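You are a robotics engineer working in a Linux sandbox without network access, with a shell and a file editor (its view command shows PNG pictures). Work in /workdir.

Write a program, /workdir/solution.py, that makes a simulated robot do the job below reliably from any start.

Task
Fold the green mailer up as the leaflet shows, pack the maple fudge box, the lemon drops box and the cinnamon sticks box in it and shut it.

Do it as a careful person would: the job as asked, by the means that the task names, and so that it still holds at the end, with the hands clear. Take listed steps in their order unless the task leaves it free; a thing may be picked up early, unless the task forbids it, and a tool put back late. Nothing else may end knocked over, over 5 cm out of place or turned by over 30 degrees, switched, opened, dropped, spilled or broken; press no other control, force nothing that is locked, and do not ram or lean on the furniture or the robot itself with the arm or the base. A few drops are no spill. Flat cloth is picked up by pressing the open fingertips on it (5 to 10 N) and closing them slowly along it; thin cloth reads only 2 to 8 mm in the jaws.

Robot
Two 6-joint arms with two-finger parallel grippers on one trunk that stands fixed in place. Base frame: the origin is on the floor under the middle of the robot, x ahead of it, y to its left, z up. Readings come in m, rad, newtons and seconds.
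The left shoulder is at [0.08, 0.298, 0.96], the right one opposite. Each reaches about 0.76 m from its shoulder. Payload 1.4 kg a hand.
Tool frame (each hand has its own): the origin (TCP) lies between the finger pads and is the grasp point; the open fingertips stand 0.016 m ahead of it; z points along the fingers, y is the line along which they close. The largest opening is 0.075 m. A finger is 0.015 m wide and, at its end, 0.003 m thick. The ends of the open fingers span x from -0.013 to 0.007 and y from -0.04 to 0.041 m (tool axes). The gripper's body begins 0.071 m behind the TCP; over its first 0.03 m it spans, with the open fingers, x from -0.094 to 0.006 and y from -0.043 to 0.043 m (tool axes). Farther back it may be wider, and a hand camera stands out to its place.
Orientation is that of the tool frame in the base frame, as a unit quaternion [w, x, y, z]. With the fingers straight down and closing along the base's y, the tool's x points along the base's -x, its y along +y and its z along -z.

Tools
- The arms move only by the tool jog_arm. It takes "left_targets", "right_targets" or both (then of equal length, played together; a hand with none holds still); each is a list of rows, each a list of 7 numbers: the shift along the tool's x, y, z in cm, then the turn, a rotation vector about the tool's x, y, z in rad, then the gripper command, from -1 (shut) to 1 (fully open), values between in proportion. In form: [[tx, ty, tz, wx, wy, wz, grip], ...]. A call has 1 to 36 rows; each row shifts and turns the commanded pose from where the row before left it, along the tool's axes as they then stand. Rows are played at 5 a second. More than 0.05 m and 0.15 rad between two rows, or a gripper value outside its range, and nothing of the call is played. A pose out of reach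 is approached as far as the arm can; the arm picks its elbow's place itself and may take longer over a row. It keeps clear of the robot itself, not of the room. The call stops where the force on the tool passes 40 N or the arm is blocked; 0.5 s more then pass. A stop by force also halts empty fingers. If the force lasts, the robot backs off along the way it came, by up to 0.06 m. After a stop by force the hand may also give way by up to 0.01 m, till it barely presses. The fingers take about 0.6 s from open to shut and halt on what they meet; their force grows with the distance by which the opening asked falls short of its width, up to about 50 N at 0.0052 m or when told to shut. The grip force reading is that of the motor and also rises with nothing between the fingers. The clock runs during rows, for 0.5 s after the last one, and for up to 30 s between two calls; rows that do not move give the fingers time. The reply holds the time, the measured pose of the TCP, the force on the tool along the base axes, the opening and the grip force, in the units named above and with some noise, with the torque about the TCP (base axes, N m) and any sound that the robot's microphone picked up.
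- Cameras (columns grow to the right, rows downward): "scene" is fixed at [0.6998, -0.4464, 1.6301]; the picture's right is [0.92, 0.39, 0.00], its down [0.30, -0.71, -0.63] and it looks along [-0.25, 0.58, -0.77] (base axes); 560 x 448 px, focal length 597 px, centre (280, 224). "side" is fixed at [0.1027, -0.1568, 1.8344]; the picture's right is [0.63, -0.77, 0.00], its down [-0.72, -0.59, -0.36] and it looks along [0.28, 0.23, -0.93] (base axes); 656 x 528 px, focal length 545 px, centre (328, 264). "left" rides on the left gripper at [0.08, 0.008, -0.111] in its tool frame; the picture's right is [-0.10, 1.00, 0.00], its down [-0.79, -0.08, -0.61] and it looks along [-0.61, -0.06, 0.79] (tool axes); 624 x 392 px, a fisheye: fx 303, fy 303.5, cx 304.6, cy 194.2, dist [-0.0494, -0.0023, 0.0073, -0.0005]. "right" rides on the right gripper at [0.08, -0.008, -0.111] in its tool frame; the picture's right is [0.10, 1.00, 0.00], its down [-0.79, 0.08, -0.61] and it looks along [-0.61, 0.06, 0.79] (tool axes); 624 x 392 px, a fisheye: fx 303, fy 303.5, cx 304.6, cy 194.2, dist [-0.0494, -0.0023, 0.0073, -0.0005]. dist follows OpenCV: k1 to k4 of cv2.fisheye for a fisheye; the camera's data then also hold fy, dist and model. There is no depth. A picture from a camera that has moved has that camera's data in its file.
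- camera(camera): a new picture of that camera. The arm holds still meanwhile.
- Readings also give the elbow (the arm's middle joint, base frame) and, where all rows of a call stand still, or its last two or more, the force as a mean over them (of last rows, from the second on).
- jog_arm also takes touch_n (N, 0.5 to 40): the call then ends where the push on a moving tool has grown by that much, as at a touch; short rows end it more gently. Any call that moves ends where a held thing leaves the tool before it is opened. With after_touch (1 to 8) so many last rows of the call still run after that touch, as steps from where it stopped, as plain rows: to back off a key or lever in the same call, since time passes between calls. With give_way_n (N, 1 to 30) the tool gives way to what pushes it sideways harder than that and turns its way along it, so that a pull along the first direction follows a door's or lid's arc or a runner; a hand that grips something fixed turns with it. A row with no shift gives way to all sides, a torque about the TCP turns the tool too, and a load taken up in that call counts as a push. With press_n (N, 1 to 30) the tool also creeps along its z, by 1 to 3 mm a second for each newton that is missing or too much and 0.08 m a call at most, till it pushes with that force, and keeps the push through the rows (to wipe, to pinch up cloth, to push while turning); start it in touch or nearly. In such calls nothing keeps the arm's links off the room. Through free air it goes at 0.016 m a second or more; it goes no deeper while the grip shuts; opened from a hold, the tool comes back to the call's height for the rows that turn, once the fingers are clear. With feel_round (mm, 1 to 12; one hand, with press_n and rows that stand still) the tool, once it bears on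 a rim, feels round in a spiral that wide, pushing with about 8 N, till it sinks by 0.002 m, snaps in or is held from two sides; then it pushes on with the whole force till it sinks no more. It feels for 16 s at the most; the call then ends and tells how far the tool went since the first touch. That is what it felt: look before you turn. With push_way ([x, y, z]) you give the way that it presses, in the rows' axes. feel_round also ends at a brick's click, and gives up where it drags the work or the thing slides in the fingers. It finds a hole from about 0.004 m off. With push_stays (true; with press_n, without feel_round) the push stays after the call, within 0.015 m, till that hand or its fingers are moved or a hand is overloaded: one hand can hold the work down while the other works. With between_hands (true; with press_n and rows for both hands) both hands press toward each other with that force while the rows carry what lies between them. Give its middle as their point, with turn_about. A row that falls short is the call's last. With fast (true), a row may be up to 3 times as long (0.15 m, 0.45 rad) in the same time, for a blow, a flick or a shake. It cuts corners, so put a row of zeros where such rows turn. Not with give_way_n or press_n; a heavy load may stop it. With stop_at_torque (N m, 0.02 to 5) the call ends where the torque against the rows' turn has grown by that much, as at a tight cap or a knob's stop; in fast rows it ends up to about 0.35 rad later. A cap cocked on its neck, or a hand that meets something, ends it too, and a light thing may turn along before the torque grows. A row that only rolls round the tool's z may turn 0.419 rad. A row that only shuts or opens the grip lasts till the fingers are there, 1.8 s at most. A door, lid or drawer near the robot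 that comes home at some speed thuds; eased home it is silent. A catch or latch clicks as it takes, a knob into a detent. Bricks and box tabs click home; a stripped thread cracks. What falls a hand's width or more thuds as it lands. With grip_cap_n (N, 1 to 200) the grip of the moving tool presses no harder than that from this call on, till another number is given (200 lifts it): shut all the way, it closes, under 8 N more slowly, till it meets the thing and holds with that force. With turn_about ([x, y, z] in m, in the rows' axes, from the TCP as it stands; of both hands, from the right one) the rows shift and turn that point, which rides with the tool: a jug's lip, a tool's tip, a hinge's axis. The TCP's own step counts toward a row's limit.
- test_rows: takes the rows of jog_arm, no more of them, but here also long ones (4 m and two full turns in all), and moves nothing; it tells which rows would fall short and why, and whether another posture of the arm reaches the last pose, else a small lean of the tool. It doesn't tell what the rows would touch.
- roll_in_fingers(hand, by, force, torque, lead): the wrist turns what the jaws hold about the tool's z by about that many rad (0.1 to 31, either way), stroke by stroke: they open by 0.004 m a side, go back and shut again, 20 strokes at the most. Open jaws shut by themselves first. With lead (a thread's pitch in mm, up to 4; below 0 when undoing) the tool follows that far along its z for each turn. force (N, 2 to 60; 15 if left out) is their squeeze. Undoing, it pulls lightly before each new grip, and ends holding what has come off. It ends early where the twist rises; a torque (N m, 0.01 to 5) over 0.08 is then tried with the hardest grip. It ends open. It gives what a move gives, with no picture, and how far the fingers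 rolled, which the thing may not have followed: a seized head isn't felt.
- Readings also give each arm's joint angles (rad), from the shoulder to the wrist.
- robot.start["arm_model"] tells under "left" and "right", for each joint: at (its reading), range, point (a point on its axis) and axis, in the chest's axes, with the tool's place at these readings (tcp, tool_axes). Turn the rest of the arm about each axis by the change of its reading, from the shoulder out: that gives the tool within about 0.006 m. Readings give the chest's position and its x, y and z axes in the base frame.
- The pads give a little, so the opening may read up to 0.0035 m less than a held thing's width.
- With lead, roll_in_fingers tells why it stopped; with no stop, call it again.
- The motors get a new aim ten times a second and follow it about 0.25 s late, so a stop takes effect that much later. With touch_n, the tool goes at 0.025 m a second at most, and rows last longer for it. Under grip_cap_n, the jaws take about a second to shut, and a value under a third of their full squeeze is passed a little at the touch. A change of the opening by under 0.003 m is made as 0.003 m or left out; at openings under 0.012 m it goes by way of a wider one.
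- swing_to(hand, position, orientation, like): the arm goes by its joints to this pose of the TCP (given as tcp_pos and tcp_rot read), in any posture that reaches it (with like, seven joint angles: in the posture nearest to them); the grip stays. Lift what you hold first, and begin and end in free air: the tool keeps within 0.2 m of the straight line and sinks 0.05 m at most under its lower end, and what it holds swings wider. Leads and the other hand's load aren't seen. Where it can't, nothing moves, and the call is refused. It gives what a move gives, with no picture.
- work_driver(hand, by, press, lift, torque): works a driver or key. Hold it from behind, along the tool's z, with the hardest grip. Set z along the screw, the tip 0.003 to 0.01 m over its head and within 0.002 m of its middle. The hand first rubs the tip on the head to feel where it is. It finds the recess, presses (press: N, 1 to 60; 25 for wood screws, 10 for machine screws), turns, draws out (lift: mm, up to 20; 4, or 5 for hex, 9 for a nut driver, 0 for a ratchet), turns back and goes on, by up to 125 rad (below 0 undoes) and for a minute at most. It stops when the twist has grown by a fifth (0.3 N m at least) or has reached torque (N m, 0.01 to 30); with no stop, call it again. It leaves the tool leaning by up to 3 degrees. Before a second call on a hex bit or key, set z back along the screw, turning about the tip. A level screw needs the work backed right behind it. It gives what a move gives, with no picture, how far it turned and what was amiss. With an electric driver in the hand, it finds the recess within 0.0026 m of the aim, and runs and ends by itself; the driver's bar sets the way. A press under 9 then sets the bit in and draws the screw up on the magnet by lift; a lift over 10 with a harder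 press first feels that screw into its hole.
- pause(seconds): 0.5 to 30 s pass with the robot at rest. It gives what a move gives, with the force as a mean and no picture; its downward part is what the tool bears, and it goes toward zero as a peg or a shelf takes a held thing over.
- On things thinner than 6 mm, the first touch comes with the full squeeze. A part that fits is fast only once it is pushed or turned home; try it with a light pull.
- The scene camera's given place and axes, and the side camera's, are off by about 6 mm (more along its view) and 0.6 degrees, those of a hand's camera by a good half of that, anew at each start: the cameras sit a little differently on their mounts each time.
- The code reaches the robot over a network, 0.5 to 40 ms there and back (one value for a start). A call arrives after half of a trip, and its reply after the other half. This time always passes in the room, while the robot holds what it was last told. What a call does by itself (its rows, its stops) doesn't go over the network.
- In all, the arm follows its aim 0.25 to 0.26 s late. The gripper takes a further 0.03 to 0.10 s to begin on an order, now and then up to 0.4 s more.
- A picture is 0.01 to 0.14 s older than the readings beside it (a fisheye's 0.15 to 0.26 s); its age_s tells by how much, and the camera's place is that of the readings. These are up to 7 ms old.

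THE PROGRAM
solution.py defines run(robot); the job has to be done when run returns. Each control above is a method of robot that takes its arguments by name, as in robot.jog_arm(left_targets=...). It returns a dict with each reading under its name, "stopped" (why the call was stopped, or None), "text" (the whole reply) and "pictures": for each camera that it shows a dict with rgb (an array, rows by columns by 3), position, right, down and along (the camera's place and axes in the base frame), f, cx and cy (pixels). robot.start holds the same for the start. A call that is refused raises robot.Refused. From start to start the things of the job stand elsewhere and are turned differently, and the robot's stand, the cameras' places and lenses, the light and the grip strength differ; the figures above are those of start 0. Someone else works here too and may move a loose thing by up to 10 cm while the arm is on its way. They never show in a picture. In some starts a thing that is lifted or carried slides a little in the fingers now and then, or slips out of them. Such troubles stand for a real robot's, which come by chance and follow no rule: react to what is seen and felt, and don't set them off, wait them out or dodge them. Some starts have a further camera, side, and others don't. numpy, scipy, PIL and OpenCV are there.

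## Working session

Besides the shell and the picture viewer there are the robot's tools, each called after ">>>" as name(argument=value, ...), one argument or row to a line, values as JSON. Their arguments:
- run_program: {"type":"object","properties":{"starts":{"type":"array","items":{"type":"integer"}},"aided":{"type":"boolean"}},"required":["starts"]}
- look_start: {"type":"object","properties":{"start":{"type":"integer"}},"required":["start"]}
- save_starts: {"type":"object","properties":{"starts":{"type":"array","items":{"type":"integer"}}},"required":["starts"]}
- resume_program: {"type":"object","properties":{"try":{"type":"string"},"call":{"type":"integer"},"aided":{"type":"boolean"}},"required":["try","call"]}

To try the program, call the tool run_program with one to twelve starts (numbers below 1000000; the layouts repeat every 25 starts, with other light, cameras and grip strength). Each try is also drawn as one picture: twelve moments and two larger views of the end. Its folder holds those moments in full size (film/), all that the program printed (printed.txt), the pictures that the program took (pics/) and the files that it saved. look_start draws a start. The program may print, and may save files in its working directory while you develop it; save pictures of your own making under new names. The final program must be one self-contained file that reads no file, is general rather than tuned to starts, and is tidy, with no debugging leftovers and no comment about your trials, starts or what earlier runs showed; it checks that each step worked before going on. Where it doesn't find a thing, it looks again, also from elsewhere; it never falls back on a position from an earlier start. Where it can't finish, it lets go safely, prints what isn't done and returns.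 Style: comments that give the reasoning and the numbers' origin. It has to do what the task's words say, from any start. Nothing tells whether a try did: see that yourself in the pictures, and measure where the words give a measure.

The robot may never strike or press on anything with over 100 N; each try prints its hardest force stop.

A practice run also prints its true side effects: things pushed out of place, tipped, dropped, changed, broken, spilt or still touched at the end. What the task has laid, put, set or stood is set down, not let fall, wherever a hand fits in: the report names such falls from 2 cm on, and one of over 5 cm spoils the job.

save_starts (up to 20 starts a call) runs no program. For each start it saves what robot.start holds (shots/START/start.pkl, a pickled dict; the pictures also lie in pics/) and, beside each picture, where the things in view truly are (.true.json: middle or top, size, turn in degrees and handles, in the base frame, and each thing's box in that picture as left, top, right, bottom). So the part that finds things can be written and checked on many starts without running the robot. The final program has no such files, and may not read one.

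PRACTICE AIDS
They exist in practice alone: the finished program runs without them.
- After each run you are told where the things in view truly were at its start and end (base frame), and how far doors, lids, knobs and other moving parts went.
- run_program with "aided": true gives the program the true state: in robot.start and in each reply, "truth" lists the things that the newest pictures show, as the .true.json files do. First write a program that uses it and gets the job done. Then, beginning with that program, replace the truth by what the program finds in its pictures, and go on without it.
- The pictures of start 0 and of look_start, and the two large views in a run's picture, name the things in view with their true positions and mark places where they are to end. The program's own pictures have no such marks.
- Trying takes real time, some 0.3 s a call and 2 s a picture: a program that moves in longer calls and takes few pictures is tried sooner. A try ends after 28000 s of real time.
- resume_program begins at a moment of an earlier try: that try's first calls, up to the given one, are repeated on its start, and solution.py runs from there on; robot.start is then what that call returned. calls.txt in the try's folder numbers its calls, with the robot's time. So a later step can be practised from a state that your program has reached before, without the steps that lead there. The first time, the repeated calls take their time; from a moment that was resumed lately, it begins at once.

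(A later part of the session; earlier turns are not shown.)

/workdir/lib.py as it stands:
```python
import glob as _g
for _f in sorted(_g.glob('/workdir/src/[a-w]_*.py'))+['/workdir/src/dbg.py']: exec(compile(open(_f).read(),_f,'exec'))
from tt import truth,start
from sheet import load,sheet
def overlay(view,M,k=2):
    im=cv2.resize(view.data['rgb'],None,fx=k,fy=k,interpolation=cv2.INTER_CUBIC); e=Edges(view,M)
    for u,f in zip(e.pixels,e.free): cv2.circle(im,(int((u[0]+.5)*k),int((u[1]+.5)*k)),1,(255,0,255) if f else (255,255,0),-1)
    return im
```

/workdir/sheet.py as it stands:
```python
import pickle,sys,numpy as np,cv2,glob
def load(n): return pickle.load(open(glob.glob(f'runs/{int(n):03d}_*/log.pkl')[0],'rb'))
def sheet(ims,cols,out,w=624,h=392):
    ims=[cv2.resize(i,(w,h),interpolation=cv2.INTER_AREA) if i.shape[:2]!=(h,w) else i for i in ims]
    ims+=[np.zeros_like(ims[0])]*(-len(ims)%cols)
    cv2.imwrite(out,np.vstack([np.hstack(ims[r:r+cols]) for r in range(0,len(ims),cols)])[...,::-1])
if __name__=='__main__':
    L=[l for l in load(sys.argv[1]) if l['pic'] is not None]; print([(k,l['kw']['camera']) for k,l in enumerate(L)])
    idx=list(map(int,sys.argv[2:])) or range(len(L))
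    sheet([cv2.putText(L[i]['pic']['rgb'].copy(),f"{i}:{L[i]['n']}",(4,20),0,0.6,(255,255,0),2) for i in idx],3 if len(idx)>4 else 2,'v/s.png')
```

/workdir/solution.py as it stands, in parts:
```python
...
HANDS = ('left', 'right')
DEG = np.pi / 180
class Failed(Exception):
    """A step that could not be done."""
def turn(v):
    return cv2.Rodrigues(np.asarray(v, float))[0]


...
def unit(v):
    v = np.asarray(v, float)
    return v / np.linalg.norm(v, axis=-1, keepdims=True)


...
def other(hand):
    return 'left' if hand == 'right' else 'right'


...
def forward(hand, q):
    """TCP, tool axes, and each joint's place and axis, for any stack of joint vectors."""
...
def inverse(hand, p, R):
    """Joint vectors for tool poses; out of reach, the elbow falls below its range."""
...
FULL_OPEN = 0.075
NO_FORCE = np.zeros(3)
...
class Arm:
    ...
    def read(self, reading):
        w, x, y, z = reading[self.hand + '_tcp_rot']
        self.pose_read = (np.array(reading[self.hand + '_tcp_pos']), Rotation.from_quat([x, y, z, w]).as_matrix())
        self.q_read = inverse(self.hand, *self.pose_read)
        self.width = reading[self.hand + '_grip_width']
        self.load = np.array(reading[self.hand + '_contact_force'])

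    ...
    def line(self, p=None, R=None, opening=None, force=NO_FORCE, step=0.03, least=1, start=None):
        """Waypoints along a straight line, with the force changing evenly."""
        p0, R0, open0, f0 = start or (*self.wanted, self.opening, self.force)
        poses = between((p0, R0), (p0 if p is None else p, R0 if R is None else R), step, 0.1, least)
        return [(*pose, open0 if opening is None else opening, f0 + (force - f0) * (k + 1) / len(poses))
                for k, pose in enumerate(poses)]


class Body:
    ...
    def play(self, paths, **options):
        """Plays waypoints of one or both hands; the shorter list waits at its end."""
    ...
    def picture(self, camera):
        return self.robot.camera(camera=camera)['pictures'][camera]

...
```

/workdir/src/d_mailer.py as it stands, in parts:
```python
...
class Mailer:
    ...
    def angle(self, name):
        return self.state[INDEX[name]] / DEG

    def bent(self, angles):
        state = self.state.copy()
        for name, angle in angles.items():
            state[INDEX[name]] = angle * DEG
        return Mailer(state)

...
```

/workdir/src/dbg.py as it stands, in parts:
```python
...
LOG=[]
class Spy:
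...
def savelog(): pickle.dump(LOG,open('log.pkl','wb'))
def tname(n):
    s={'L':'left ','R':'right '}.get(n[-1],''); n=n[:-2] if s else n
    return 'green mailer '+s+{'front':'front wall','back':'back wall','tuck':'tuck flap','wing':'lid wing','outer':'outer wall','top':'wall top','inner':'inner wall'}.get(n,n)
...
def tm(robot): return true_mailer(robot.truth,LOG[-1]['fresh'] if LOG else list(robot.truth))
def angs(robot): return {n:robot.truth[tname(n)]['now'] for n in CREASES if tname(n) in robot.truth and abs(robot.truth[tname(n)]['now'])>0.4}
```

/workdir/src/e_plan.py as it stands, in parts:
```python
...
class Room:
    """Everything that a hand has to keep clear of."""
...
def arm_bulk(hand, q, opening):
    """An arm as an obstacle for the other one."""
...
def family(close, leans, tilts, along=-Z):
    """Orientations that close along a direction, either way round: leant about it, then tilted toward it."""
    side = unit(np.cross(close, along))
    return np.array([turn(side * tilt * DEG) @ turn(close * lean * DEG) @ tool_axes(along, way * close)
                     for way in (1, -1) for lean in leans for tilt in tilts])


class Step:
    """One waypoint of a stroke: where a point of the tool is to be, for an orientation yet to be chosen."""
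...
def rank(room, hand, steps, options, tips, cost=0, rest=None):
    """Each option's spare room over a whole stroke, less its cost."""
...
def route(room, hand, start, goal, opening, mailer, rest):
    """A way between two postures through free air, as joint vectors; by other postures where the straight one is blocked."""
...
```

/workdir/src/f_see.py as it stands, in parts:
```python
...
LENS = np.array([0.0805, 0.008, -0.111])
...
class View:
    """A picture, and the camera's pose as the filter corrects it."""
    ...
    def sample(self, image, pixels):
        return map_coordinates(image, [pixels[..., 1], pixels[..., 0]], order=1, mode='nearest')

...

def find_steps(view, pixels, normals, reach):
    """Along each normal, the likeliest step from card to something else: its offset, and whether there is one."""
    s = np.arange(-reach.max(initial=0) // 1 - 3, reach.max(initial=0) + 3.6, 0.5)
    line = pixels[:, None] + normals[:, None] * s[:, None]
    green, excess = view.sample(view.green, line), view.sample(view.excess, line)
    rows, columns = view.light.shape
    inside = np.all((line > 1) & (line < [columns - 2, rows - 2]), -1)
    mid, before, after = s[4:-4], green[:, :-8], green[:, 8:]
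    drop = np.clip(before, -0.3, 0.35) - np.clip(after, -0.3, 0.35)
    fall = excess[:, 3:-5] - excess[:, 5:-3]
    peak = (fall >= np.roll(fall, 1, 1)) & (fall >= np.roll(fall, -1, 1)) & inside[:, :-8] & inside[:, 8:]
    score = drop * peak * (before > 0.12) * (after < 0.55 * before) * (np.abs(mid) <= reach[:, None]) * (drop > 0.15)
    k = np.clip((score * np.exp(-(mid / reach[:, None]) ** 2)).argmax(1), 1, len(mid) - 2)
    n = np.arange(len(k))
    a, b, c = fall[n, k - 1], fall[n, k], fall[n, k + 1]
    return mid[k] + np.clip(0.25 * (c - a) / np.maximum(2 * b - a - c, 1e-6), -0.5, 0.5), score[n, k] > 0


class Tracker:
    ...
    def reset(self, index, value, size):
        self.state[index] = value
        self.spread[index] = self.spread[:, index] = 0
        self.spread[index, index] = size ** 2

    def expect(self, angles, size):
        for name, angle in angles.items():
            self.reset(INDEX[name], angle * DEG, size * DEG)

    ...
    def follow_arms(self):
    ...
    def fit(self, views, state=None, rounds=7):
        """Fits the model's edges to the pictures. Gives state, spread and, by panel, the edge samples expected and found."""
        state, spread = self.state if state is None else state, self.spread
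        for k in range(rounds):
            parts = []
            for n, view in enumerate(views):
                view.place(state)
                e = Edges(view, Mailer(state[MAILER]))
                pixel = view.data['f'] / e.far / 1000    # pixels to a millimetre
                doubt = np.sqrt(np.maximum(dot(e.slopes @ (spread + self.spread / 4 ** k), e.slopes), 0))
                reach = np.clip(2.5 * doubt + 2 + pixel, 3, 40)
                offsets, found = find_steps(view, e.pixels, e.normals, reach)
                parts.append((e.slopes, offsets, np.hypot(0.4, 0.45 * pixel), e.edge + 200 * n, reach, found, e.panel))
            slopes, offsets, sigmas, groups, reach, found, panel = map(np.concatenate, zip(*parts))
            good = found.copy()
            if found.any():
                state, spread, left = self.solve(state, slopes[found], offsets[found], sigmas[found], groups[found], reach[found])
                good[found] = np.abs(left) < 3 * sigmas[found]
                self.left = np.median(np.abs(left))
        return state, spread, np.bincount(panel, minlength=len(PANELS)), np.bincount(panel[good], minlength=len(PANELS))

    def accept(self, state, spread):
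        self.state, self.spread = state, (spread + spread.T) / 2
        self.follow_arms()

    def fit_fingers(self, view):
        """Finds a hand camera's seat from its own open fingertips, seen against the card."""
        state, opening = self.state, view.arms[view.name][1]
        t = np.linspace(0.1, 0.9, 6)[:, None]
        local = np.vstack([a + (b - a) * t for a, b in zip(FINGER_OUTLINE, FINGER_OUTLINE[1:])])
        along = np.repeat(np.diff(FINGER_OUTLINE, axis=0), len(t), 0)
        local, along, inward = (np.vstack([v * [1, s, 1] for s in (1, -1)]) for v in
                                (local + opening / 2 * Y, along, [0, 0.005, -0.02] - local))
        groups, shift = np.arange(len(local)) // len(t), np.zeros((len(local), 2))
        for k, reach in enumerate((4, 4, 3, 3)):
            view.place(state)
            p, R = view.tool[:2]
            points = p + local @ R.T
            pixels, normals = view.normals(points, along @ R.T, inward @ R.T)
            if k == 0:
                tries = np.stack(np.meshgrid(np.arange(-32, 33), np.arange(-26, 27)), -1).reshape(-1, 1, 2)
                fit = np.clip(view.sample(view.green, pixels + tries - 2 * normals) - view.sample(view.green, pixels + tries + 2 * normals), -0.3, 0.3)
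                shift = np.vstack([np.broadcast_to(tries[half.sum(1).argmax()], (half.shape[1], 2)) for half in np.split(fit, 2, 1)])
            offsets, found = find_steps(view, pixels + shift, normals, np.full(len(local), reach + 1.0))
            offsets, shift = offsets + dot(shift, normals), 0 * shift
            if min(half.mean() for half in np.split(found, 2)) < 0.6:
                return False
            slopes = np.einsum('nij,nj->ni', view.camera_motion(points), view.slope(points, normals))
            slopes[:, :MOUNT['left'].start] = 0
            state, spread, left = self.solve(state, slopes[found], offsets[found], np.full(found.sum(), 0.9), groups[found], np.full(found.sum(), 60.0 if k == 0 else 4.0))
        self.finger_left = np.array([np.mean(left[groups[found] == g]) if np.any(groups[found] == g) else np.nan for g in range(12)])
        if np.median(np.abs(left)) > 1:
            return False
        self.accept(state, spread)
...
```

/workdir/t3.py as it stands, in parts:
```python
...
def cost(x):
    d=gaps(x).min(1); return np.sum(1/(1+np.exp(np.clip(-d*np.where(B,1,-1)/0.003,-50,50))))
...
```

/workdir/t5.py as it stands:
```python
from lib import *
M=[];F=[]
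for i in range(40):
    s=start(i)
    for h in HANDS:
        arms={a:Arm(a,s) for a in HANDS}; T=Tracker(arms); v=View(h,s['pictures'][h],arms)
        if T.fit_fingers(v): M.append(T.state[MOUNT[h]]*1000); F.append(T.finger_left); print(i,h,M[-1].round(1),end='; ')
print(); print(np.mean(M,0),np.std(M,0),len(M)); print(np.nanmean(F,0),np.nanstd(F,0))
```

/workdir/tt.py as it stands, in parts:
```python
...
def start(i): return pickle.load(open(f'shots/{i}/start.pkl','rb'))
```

View /workdir/v/s.png

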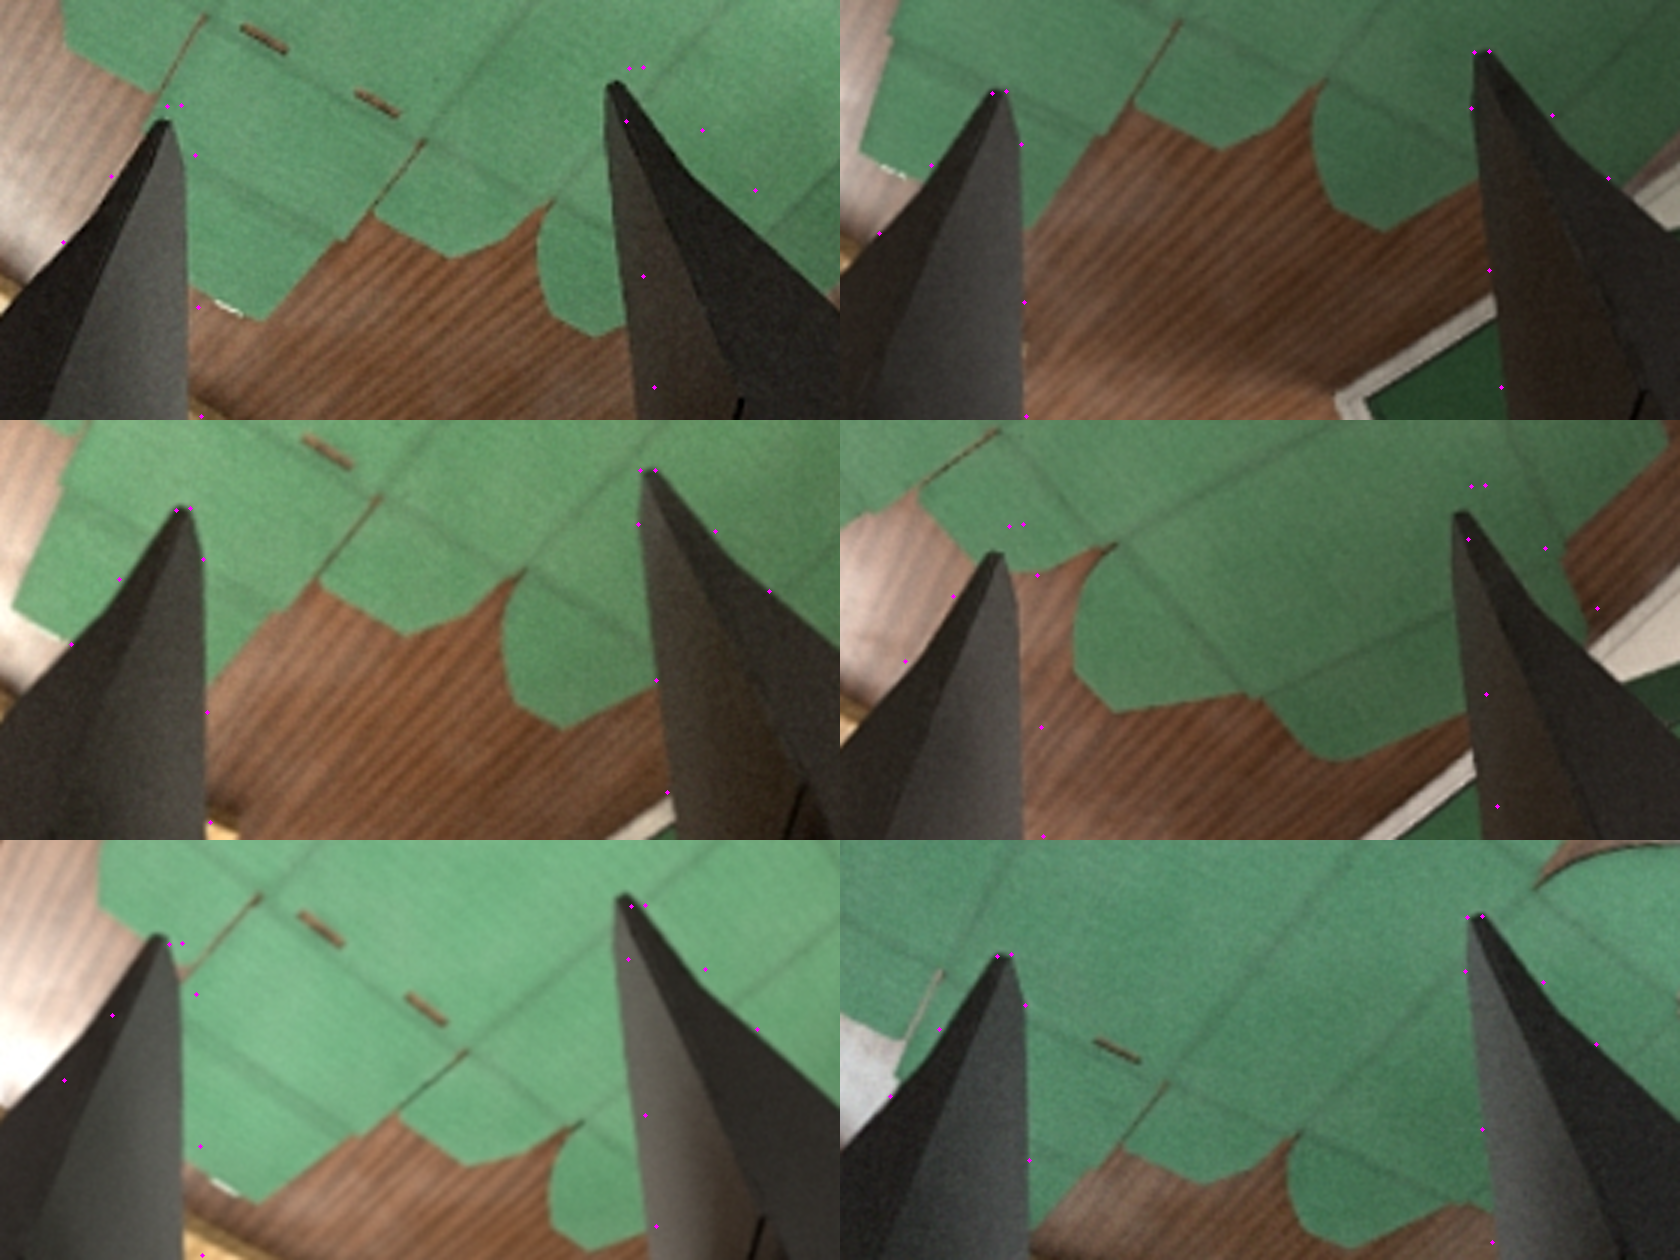

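```bash
cd /workdir; sed -i 's/^FINGER_OUTLINE = .*/FINGER_OUTLINE = np.array([[6, 11.0, -19], [6, 7.9, -10], [5.5, 2.5, 16], [5.5, 0, 16], [-5, 0, 16], [-22.3, 0, -4], [-28, 0, -12]]) \/ 1000/; s/np.split(found, 2)) < 0.6/np.split(found, 2)) < 0.5/; s/reach + 1.0/float(reach)/' src/f_see.py; python t5.py | tail -2
cat > src/g_act.py <<'E'


# ------------------------------------------------------------------ acting
class Stroke:
    """Waypoints for one hand, with the orientation chosen for them."""

    def __init__(self, hand, R, tip, spare):
        self.hand, self.R, self.tip, self.spare = hand, R, tip, spare

    def pose(self, step):
        return step.pose(self.R, self.tip)

    def joints(self, step):
        return inverse(self.hand, *self.pose(step))


class Worker(Body):
    def __init__(self, robot):
        super().__init__(robot)
        self.room, self.eyes = Room(), Tracker(self.arms)

    @property
    def mailer(self):
        return self.eyes.mailer

    def bulk(self, hand):
        return arm_bulk(hand, self.arms[hand].joints(), self.arms[hand].width)

    def travel(self, hand, q, opening=None):
        arm = self.arms[hand]
        opening = arm.opening if opening is None else opening
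        way = route(self.room, hand, inverse(hand, *arm.wanted), q, max(opening, arm.opening), self.mailer, self.bulk(other(hand)))
        if not self.play({hand: [(*forward(hand, x)[:2], opening, NO_FORCE) for x in way]}):
            raise Failed(f'the {hand} arm was stopped on its way')

    def park(self, hand):
        if np.abs(self.arms[hand].q_read - PARK[hand]).max() > 0.2:
            self.travel(hand, PARK[hand])

    def choose(self, hand, steps, options, tips, cost=0, rest=None):
        score = rank(self.room, hand, steps, options, tips, cost, rest)
        k = score.argmax()
        if score[k] <= -1:
            raise Failed(f'the {hand} hand has no room')
        return Stroke(hand, options[k], np.broadcast_to(tips, (len(options), 3))[k], score[k])

    def begin(self, stroke, step):
        self.travel(stroke.hand, stroke.joints(step), step.opening)

    def path(self, stroke, steps, pace, least=1):
        arm, path = self.arms[stroke.hand], []
        for step in steps:
            path += arm.line(*stroke.pose(step), step.opening, step.force, pace, least, path[-1] if path else None)
        return path

    def follow(self, stroke, steps, pace=0.008, least=1):
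        return self.play({stroke.hand: self.path(stroke, steps, pace, least)})

    def tip(self, stroke):
        p, R = self.arms[stroke.hand].pose()
        return p + R @ stroke.tip

    def views(self, cameras):
        if set(cameras) & set(HANDS):
            self.robot.pause(seconds=0.5)    # a hand camera's picture is up to 0.26 s old
        self.eyes.follow_arms()
        return [View(name, self.picture(name), self.arms) for name in cameras if name in self.robot.start['pictures']]

    def look(self, *cameras):
        self.seen = self.views(cameras)
        state, spread, expected, found = self.eyes.fit(self.seen)
        self.eyes.accept(state, spread)
        return expected, found

    def view_from(self, hand, target, distances, cost=None, opening=FULL_OPEN, aim=0.3):
        """Brings a hand's camera to look at a point, so many rad beyond its own fingertips."""
        options = spread(-Z, 50, 12, 12)
        options = np.tile(options, (len(distances), 1, 1))
        sight = turn([0, aim, 0]) @ unit(-LENS * [1, 0, 1])
        tips = LENS * [1, 0, 1] + np.repeat(distances, len(options) // len(distances))[:, None] * sight
        step = Step(target, opening, self.mailer)
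        effort = 0.002 * np.abs(inverse(hand, *step.pose(options, tips)) - self.arms[hand].q_read).sum(1)
        stroke = self.choose(hand, [step], options, tips, effort + (cost(options @ sight) if cost else 0), self.bulk(other(hand)))
        self.begin(stroke, step)
E
cat >> src/dbg.py <<'E'
def cmp(w,tag=''):
    t=tm(w.robot); m=w.mailer; fr=LOG[-1]['fresh']
    print(tag,'n',w.robot.n,'pose err',((m.state[:2]-t.state[:2])*1000).round(1),round((m.yaw-t.yaw)/DEG,1),{n:(round(t.angle(n),1),round(m.angle(n),1)) for n in CREASES if tname(n) in fr and abs(m.angle(n)-t.angle(n))>1.5})
def sync(w,pose=True):
    t=tm(w.robot)
    w.eyes.expect({n:t.angle(n) for n in CREASES},0.5)
    if pose:
        for k,s in ((0,0.0007),(1,0.0007),(5,0.003)): w.eyes.reset(k,t.state[k],s)
def loc(w,p): m=w.mailer; return (m.axes.T@(p-m.origin)*1000).round(1)
def calib(w):
    sync(w)
    for h in HANDS: w.park(h)
    w.look('scene','side')
    for h in HANDS:
        m=w.mailer
        w.view_from(h,m.at(0,60,0),[0.2,0.23],lambda s:0.03*(1+s[:,2]),aim=-0.1)
        v=w.views([h]); ok=w.eyes.fit_fingers(v[0]); st,sp,e,f=w.eyes.fit(v); w.eyes.accept(st,sp); print(h,ok,e.sum(),f.sum(),w.eyes.left)
        for x,y in ((-110,-60),(110,-60)):
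            w.view_from(h,m.at(x,y,0),[0.2,0.25]); e,f=w.look(h); print(h,e.sum(),f.sum(),w.eyes.left,w.arms[h].error*1000)
        w.park(h)
    cmp(w)
def hold(w,hand,x,y,rest=None,F=14,opening=0.06,cost=0):
    m=w.mailer
    opts=np.concatenate([family(turn(a*DEG*Z)@X,range(-40,41,10),[0]) for a in range(0,180,15)])
    st=[Step(m.at(x,y,30),opening,m),Step(m.at(x,y,3),opening,m,('floor','table'))]
    return opts,st
E
cat > src/e8.py <<'E'
def pair(w,hh,hsteps,hopts,htip,wh,wsteps,wopts,wtips,wcost=0):
    score=rank(w.room,wh,wsteps,wopts,wtips,wcost); wtips=np.broadcast_to(wtips,(len(wopts),3)); best=None
    for k in np.argsort(-score)[:5]:
        if score[k]<=-1: break
        s=Stroke(wh,wopts[k],wtips[k],score[k]); B=[arm_bulk(wh,s.joints(x),x.opening) for x in wsteps]
        rest=(np.vstack([b[0] for b in B]),np.concatenate([b[1] for b in B]))
        sc=rank(w.room,hh,hsteps,hopts,htip,0,rest); j=sc.argmax()
        v=min(sc[j],score[k])+0.1*(sc[j]+score[k])
        if best is None or v>best[0]: best=(v,Stroke(hh,hopts[j],htip,sc[j]),s)
    print('pair',best[1].spare,best[2].spare,w.mailer.axes.T@best[1].R[:,2],w.mailer.axes.T@best[2].R[:,2])
    return best[1:]
def run(robot):
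    robot=Spy(robot); w=Worker(robot)
    try:
        calib(w); m=w.mailer
        hopts,hst=hold(w,'left',-50,25)
        hst.append(Step(hst[1].point,0.06,m.bent({'front':120}),('floor','table')))
        O=0.075; x0=35; n=m.axes@Y
        opts=family(n,range(-30,31,10),(-20,20)); opts=opts[opts[:,:,2]@n>0]
        tips=np.array([[0,-np.sign(R[:,1]@n)*O/2,TIP] for R in opts])
        def arc(a,r,z,F=NO_FORCE):
            b=m.bent({'front':a}); return Step(b.on('front',x0,-56.6-r,z),O,b,('front','table'),-F*b.way('front') if np.isscalar(F) else F)
        wst=[Step(m.at(x0,-137,30),O,m),arc(0,71,0),arc(30,71,0),arc(60,71,0)]
        H,S=pair(w,'left',hst,hopts,TIP*Z,'right',wst,opts,tips,0.0001*np.abs(opts[:,:,2]@(m.axes@X))/DEG)
        w.begin(H,hst[0]); w.follow(H,hst[1:2]); w.follow(H,[Step(w.tip(H)-0.002*Z,0.06,m,(),-16*Z)],least=4); print('hold',loc(w,w.tip(H)))
        w.begin(S,wst[0]); e,f=w.look('right'); print(e.sum(),f.sum(),w.eyes.left); m=w.mailer
        w.follow(S,[Step(m.at(x0,-134,6),O,m)]); w.follow(S,[Step(m.at(x0,-134,0),O,m,(),-4*Z)],0.003); print('down',loc(w,w.tip(S)))
        z0=loc(w,w.tip(S))[2]
        w.follow(S,[Step(m.at(x0,-126,z0),O,m,(),9*n-3*Z)],least=6); print('in',loc(w,w.tip(S)),w.arms['right'].load)
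        P=loc(w,w.tip(S)); r=-P[1]-56.6; z0=P[2]-1.5
        w.follow(S,[arc(0,r,z0,8.)],least=2)
        for a in (5,10,15,20,30,40,50,60):
            w.follow(S,[arc(a,r,z0,8.)],0.004); print(a,loc(w,w.tip(S)),w.arms['right'].load,angs(robot))
        w.look('right')
        w.follow(S,[arc(60,r,z0)],least=3); w.follow(S,[arc(60,r+15,z0)]); print('rel',angs(robot)); robot.pause(seconds=3); print(angs(robot)); sync(w); w.look('right','scene','side')
        for top in (75,90,105,120,135):
            a0=tm(robot).angle('front')
            if a0<15: break
            m=w.mailer
            w.follow(S,[arc(a0,85,-3),arc(a0,85,-14),arc(a0,55,-14)]+[arc(a,55,-1.5) for a in np.arange(a0,top,10)]+[arc(top,55,-1.5)]); a1=angs(robot); P=loc(w,w.tip(S)); L=w.arms['right'].load
            w.follow(S,[arc(a,55,-1.5) for a in np.arange(top,max(top-70,20),-10)]); print(top,a1,P,L,'->',angs(robot)); w.follow(S,[arc(max(top-70,20),90,-3)]); sync(w)
        w.look('right','left','scene','side')
    finally: savelog()
E
cat > mk.sh <<'E'
cd /workdir; cat src/[a-w]_*.py src/dbg.py "$@" > solution.py; python -c "import ast;ast.parse(open('solution.py').read())"
E
sh mk.sh src/e8.py
```

```text
[-0.22  -0.726  0.823 -2.419 -0.305  0.387] [1.861 2.059 1.993 1.114 1.083 1.521] 11
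[ 0.743  0.063 -0.321  0.065 -0.012  0.335  0.673  0.012 -0.371 -0.033  0.041  0.196] [0.247 0.192 0.111 0.132 0.062 0.711 0.242 0.265 0.381 0.255 0.117 0.226]
```

>>> run_program(
  starts=[4],
  aided=true,
)

```text
start 4: the program ran to its end; ended at 87 s after 56 calls; force stops 0; side effects: gift mailer is still touched; picture: runs/014_start4/film.png
truly, at the start (base frame, m): green mailer middle [0.417, -0.141, 0.751], turned -80.0 degrees; maple fudge box middle [0.342, -0.53, 0.774], turned -90.0 degrees; green mailer inside top [0.421, -0.141, 0.753], turned -80.0 degrees; lemon drops box middle [0.43, -0.53, 0.774], turned -90.0 degrees; cinnamon sticks box middle [0.518, -0.53, 0.774], turned -90.0 degrees; green mailer left front ear middle [0.308, -0.043, 0.751], turned to -0.0 degrees (shut 90.0, open 0.0); green mailer right front ear middle [0.347, -0.27, 0.751], turned to -0.0 degrees (shut 90.0, open 0.0); green mailer left wall top middle [0.388, 0.024, 0.751], turned to 0.0 degrees (shut 90.0, open 0.0); green mailer left outer wall middle [0.395, -0.014, 0.751], turned to -0.0 degrees (shut 90.0, open 0.0); green mailer left inner wall middle [0.382, 0.062, 0.751], turned to 0.0 degrees (shut 90.0, open 0.0); green mailer front wall middle [0.327, -0.157, 0.751], turned to 0.0 degrees (shut 90.0, open 0.0); green mailer right outer wall middle [0.439, -0.268, 0.751], turned to -0.0 degrees (shut 90.0, open 0.0); green mailer right wall top middle [0.446, -0.307, 0.751], turned to 0.0 degrees (shut 90.0, open 0.0); green mailer right inner wall middle [0.452, -0.344, 0.751], turned to 0.0 degrees (shut 90.0, open 0.0); green mailer left back ear middle [0.487, -0.012, 0.751], turned to 0.0 degrees (shut 90.0, open 0.0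); green mailer back wall middle [0.508, -0.126, 0.751], turned to -0.0 degrees (shut 90.0, open 0.0)
truly, at the end (base frame, m): green mailer middle [0.417, -0.141, 0.751], turned -80.0 degrees; maple fudge box middle [0.342, -0.53, 0.774], turned -90.0 degrees; green mailer inside top [0.421, -0.141, 0.753], turned -80.0 degrees; lemon drops box middle [0.43, -0.53, 0.774], turned -90.0 degrees; cinnamon sticks box middle [0.518, -0.53, 0.774], turned -90.0 degrees; green mailer left outer wall middle [0.395, -0.014, 0.751], turned to 0.0 degrees (shut 90.0, open 0.0); green mailer back wall middle [0.508, -0.125, 0.751], turned to 0.0 degrees (shut 90.0, open 0.0); green mailer left back ear middle [0.487, -0.012, 0.751], turned to 0.0 degrees (shut 90.0, open 0.0); green mailer right outer wall middle [0.439, -0.268, 0.751], turned to 0.0 degrees (shut 90.0, open 0.0); green mailer front wall middle [0.327, -0.157, 0.751], turned to 0.0 degrees (shut 90.0, open 0.0); green mailer left wall top middle [0.388, 0.024, 0.752], turned to -0.0 degrees (shut 90.0, open 0.0); green mailer left front ear middle [0.308, -0.043, 0.752], turned to 0.0 degrees (shut 90.0, open 0.0); green mailer right back ear middle [0.526, -0.239, 0.752], turned to 0.0 degrees (shut 90.0, open 0.0); green mailer right wall top middle [0.446, -0.307, 0.752], turned to -0.0 degrees (shut 90.0, open 0.0); green mailer right front ear middle [0.347, -0.27, 0.752], turned to -0.0 degrees (shut 90.0, open 0.0); green mailer left inner wall middle [0.382, 0.062, 0.752], turned to -0.0 degrees (shut 90.0, open 0.0)
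truly, parts that move: green mailer left front ear turns from 90 (shut) to 0 (open) degrees: -0 at the start, -0 to -0 on the way, 0 at the end; green mailer right front ear turns from 90 (shut) to 0 (open) degrees: -0 at the start, -0 to -0 on the way, -0 at the end; green mailer left wall top turns from 90 (shut) to 0 (open) degrees: 0 at the start, 0 to 0 on the way, -0 at the end; green mailer left outer wall turns from 90 (shut) to 0 (open) degrees: -0 at the start, -0 to -0 on the way, 0 at the end; green mailer left inner wall turns from 90 (shut) to 0 (open) degrees: 0 at the start, 0 to 0 on the way, -0 at the end; green mailer front wall turns from 90 (shut) to 0 (open) degrees: 0 at the start, 0 to 0 on the way, 0 at the end; green mailer right outer wall turns from 90 (shut) to 0 (open) degrees: -0 at the start, -0 to -0 on the way, 0 at the end; green mailer right wall top turns from 90 (shut) to 0 (open) degrees: 0 at the start, 0 to 0 on the way, -0 at the end
left False 126 125 0.266732382483827
left 62 62 0.16306316746840133 [-8.753  2.106  0.761  5.763 44.058 27.145]
left 93 93 0.14157770446605644 [-11.271   4.873  -1.562   6.701  42.732  24.094]
right False 121 121 0.18816830959140773
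right 127 127 0.12315581657309238 [  9.19    4.608  -7.944 -13.841   8.805   2.097]
right 84 82 0.2624159351517419 [  9.638  12.099 -13.244 -16.982   8.472   5.921]
 n 24 pose err [-0.1  0.2] -0.1 {}
pair 0.007458444113648013 0.010247867937566687 [ 0.058  0.337 -0.94 ] [-0.174  0.337 -0.925]
hold [-47.   18.8   1.7]
78 78 0.13158692893097473
down [  34.1 -140.5    1.8]
in [ 45.9 -56.2  30.6] [-1.4  1.1 -1.1]
Stopped: right hand out of reach
Stopped: right hand out of reach
5 [39.3 -7.6 52.7] [-5.  -1.3  1.4] {}
Stopped: right hand out of reach
10 [39.2 -7.6 52.7] [-4.5 -0.5  1.1] {}
Stopped: right hand out of reach
15 [39.2 -7.5 52.7] [-5.4 -1.9  0.6] {}
Stopped: right hand out of reach
20 [39.2 -7.4 52.8] [-4.1 -1.4  0.4] {}
Stopped: right hand out of reach
30 [39.1 -7.3 52.7] [-5.1 -0.8  0.3] {}
Stopped: right hand out of reach
40 [39.1 -7.3 52.8] [-3.9 -2.2  1.6] {}
Stopped: right hand out of reach
50 [39.  -7.1 52.8] [-4.7 -2.   0.4] {}
Stopped: right hand out of reach
60 [39.  -7.1 52.9] [-4.1  0.2  1.6] {}
Stopped: right hand out of reach
Stopped: right hand out of reach
rel {}
{}
```

```bash
cd /workdir; python sheet.py 14 2 5 8 9
```

```text
[(0, 'scene'), (1, 'side'), (2, 'left'), (3, 'left'), (4, 'left'), (5, 'right'), (6, 'right'), (7, 'right'), (8, 'right'), (9, 'right'), (10, 'right'), (11, 'scene'), (12, 'side'), (13, 'right'), (14, 'left'), (15, 'scene'), (16, 'side')]
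```

View /workdir/v/s.png

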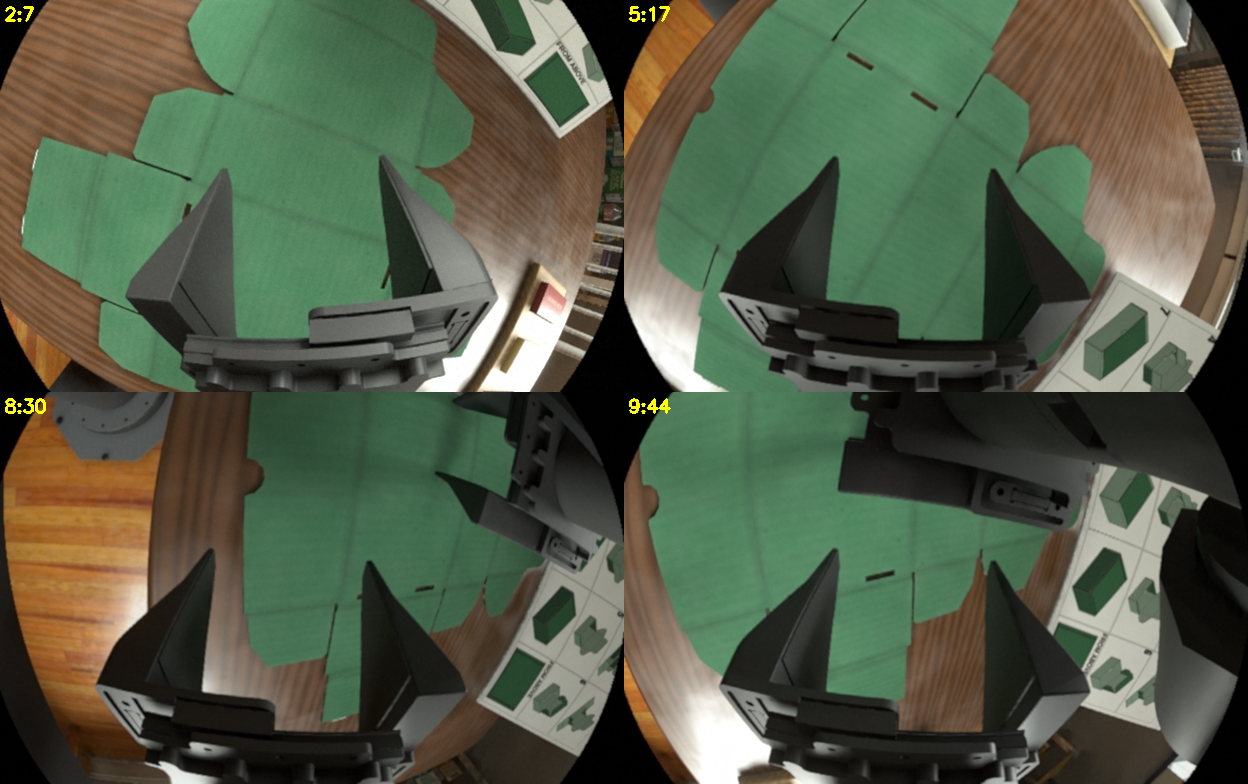

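```bash
cd /workdir; python - <<'E'
s=open('src/f_see.py').read()
s=s.replace("def find_steps(view, pixels, normals, reach):","def find_steps(view, image, pixels, normals, reach):").replace("view.sample(view.green, line), view","view.sample(image, line), view")
s=s.replace("find_steps(view, e.pixels","find_steps(view, view.green, e.pixels").replace("find_steps(view, pixels + shift","find_steps(view, card, pixels + shift")
s=s.replace("view.sample(view.green, pixels + tries - 2 * normals) - view.sample(view.green, pixels + tries + 2 * normals)","view.sample(card, pixels + tries - 2 * normals) - view.sample(card, pixels + tries + 2 * normals)")
s=s.replace("        t = np.linspace(0.1, 0.9, 6)","        # the dark fingers mirror some green, so here the plain excess of green tells card from finger\n        card = 0.35 * view.excess / max(10, np.percentile(view.excess[120:240, 180:440], 75))\n        t = np.linspace(0.1, 0.9, 6)")
open('src/f_see.py','w').write(s)
s=open('src/g_act.py').read()
s=s.replace('''    def views(''','''    def settle(self, stroke, step, within=0.0015):
        """Brings the tool point home in free air, against the joints' friction."""
        aim = step.point
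        for _ in range(3):
            self.play({stroke.hand: 2 * self.path(stroke, [Step(aim, step.opening, None, swing=step.swing)], 1)[-1:]})
            miss = step.point - self.tip(stroke)
            if np.linalg.norm(miss) < within:
                break
            aim = aim + 0.8 * np.clip(miss, -0.008, 0.008)
        return aim - step.point

    def views(''')
open('src/g_act.py','w').write(s)
E
python t5.py | tail -2
cat >> src/dbg.py <<'E'
def ckpt(w,name,**extra):
    d=dict(arms={h:dict(a.__dict__) for h,a in w.arms.items()},eyes={k:v for k,v in w.eyes.__dict__.items() if k!='arms'},room=dict(blocks=w.room.blocks),truth=w.robot.truth,n=w.robot.n,extra=extra,
           w={k:v for k,v in w.__dict__.items() if k not in('robot','arms','eyes','room','reply','seen')})
    pickle.dump(d,open(f'ck_{name}.pkl','wb')); print('CKPT',name,'call',w.robot.n)
CK=None
def restore(w):
    import base64
    d=pickle.loads(base64.b64decode(CK))
    for h,a in w.arms.items(): a.__dict__.update(d['arms'][h])
    w.eyes.__dict__.update(d['eyes']); w.room.__dict__.update(d['room']); w.__dict__.update(d['w']); w.robot.truth={**d['truth'],**w.robot.truth}; w.robot.n=d['n']
    return d['extra']
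E
cat > mk.sh <<'E'
# usage: mk.sh exp.py [run ckptname]
cd /workdir; cat src/[a-w]_*.py src/dbg.py $1 > solution.py
if [ -n "$2" ]; then echo "CK='$(base64 -w0 runs/$(printf %03d $2)_*/ck_$3.pkl)'" >> solution.py; fi
python -c "import ast;ast.parse(open('solution.py').read())"
E
python - <<'E'
s=open('/workdir/src/e8.py').read()
a=s.index("        w.follow(S,[Step(m.at(x0,-134,6)"); b=s.index("        P=loc(w,w.tip(S)); r=")
s=s[:a]+'''        w.follow(S,[Step(m.at(x0,-132,6),O,m)]); off=w.settle(S,Step(m.at(x0,-132,6),O,m)); print('over',loc(w,w.tip(S)),off)
        w.follow(S,[Step(m.at(x0,-132,-3)+off,O,m)],0.003); print('touch',loc(w,w.tip(S)),w.arms['right'].load); p=w.tip(S)
        w.follow(S,[Step(p,O,m,(),-12*Z)],least=4); print('down',loc(w,w.tip(S)),w.arms['right'].load)
        z0=loc(w,w.tip(S))[2]; p=m.at(x0,-127,z0)
        w.follow(S,[Step(p,O,m,(),8*n-12*Z)],least=5); print('side',loc(w,w.tip(S)),w.arms['right'].load)
        w.follow(S,[Step(p,O,m,(),8*n-5*Z)],least=5); print('in',loc(w,w.tip(S)),w.arms['right'].load)
        assert loc(w,w.tip(S))[1]<-120
'''+s[b:]
s=s.replace("calib(w); m=w.mailer","m=w.mailer\n        if CK: restore(w)\n        else: calib(w); ckpt(w,'cal')\n        m=w.mailer")
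s=s.replace("w.arms['right'].load,angs(robot))\n","w.arms['right'].load,angs(robot))\n            assert a<15 or tm(robot).angle('front')>3\n")
open('/workdir/src/e8.py','w').write(s)
E
sh mk.sh src/e8.py
```

```text
[ 0.003 -0.654  1.281 -2.411 -0.469  0.254] [2.225 1.878 3.135 1.195 1.094 2.225] 15
[ 0.743  0.061 -0.322  0.112 -0.03   0.562  0.694  0.046 -0.264 -0.001  0.009  0.302] [0.179 0.18  0.167 0.132 0.078 0.123 0.164 0.209 0.231 0.229 0.121 0.271]
```

>>> run_program(
  starts=[4],
  aided=true,
)

```text
start 4: the program crashed; ended at 75 s after 38 calls; force stops 0; side effects: gift mailer is still touched; picture: runs/015_start4/film.png
truly, at the start (base frame, m): green mailer middle [0.417, -0.141, 0.751], turned -80.0 degrees; maple fudge box middle [0.342, -0.53, 0.774], turned -90.0 degrees; green mailer inside top [0.421, -0.141, 0.753], turned -80.0 degrees; lemon drops box middle [0.43, -0.53, 0.774], turned -90.0 degrees; cinnamon sticks box middle [0.518, -0.53, 0.774], turned -90.0 degrees; green mailer left front ear middle [0.308, -0.043, 0.751], turned to -0.0 degrees (shut 90.0, open 0.0); green mailer right front ear middle [0.347, -0.27, 0.751], turned to -0.0 degrees (shut 90.0, open 0.0); green mailer left wall top middle [0.388, 0.024, 0.751], turned to 0.0 degrees (shut 90.0, open 0.0); green mailer left outer wall middle [0.395, -0.014, 0.751], turned to -0.0 degrees (shut 90.0, open 0.0); green mailer left inner wall middle [0.382, 0.062, 0.751], turned to 0.0 degrees (shut 90.0, open 0.0); green mailer front wall middle [0.327, -0.157, 0.751], turned to 0.0 degrees (shut 90.0, open 0.0); green mailer right outer wall middle [0.439, -0.268, 0.751], turned to -0.0 degrees (shut 90.0, open 0.0); green mailer right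 wall top middle [0.446, -0.307, 0.751], turned to 0.0 degrees (shut 90.0, open 0.0); green mailer right inner wall middle [0.452, -0.344, 0.751], turned to 0.0 degrees (shut 90.0, open 0.0); green mailer left back ear middle [0.487, -0.012, 0.751], turned to 0.0 degrees (shut 90.0, open 0.0); green mailer back wall middle [0.508, -0.126, 0.751], turned to -0.0 degrees (shut 90.0, open 0.0)
truly, at the end (base frame, m): green mailer middle [0.418, -0.141, 0.751], turned -80.0 degrees; maple fudge box middle [0.342, -0.53, 0.774], turned -90.0 degrees; green mailer inside top [0.422, -0.14, 0.753], turned -80.0 degrees; lemon drops box middle [0.43, -0.53, 0.774], turned -90.0 degrees; cinnamon sticks box middle [0.518, -0.53, 0.774], turned -90.0 degrees; green mailer front wall middle [0.328, -0.157, 0.751], turned to 0.0 degrees (shut 90.0, open 0.0); green mailer left outer wall middle [0.395, -0.014, 0.752], turned to 0.0 degrees (shut 90.0, open 0.0); green mailer back wall middle [0.509, -0.125, 0.752], turned to 0.0 degrees (shut 90.0, open 0.0); green mailer right front ear middle [0.349, -0.27, 0.752], turned to 0.0 degrees (shut 90.0, open 0.0); green mailer left back ear middle [0.487, -0.012, 0.752], turned to 0.0 degrees (shut 90.0, open 0.0); green mailer right outer wall middle [0.441, -0.268, 0.752], turned to 0.1 degrees (shut 90.0, open 0.0); green mailer left wall top middle [0.389, 0.024, 0.752], turned to -0.0 degrees (shut 90.0, open 0.0); green mailer left front ear middle [0.309, -0.043, 0.752], turned to 0.0 degrees (shut 90.0, open 0.0); green mailer right wall top middle [0.447, -0.306, 0.752], turned to -0.0 degrees (shut 90.0, open 0.0); green mailer left inner wall middle [0.382, 0.062, 0.752], turned to -0.0 degrees (shut 90.0, open 0.0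); green mailer right back ear middle [0.527, -0.238, 0.752], turned to 0.0 degrees (shut 90.0, open 0.0)
truly, parts that move: green mailer left front ear turns from 90 (shut) to 0 (open) degrees: -0 at the start, -0 to -0 on the way, 0 at the end; green mailer right front ear turns from 90 (shut) to 0 (open) degrees: -0 at the start, -0 to -0 on the way, 0 at the end; green mailer left wall top turns from 90 (shut) to 0 (open) degrees: 0 at the start, 0 to 0 on the way, -0 at the end; green mailer left outer wall turns from 90 (shut) to 0 (open) degrees: -0 at the start, -0 to -0 on the way, 0 at the end; green mailer left inner wall turns from 90 (shut) to 0 (open) degrees: 0 at the start, 0 to 0 on the way, -0 at the end; green mailer front wall turns from 90 (shut) to 0 (open) degrees: 0 at the start, 0 to 0 on the way, 0 at the end; green mailer right outer wall turns from 90 (shut) to 0 (open) degrees: -0 at the start, -0 to 0.1 on the way, 0.1 at the end; green mailer right wall top turns from 90 (shut) to 0 (open) degrees: 0 at the start, 0 to 0 on the way, -0 at the end
left True 130 129 0.20347104411094463
left 59 59 0.22956310258920176 [ -8.475  13.739 -26.586  16.41   47.194  23.846]
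left 95 95 0.14340416979276757 [ -9.727  11.642 -26.861  18.416  45.597  19.123]
right True 125 125 0.17303933266900096
right 131 130 0.12494712715152806 [  0.075   5.483 -17.152  -0.786   6.426   8.258]
right 85 84 0.25161755635616645 [  3.129   7.193 -22.031  -2.941   9.187   8.982]
 n 24 pose err [-0.2  0.4] -0.1 {}
CKPT cal call 24
pair 0.007443978270743359 0.010247757241098667 [ 0.058  0.337 -0.94 ] [-0.174  0.337 -0.925]
hold [-47.1  20.7   4.5]
83 82 0.1680649288508338
over [  34.7 -137.8    4. ] [0.003 0.001 0.001]
touch [  34.4 -137.4    3.4] [-8.5 -6.3 19.2]
down [  34.2 -137.8    3.7] [5.5 1.1 6.1]
side [  35.7 -136.     3.3] [-12.3  -1.9  20.1]
in [ 43.1 -72.9  22. ] [ 0.6  1.4 -2.4]
Traceback (most recent call last):
  File "solution.py", line 1003, in run
    assert loc(w,w.tip(S))[1]<-120
           ^^^^^^^^^^^^^^^^^^^^^^^
AssertionError
```

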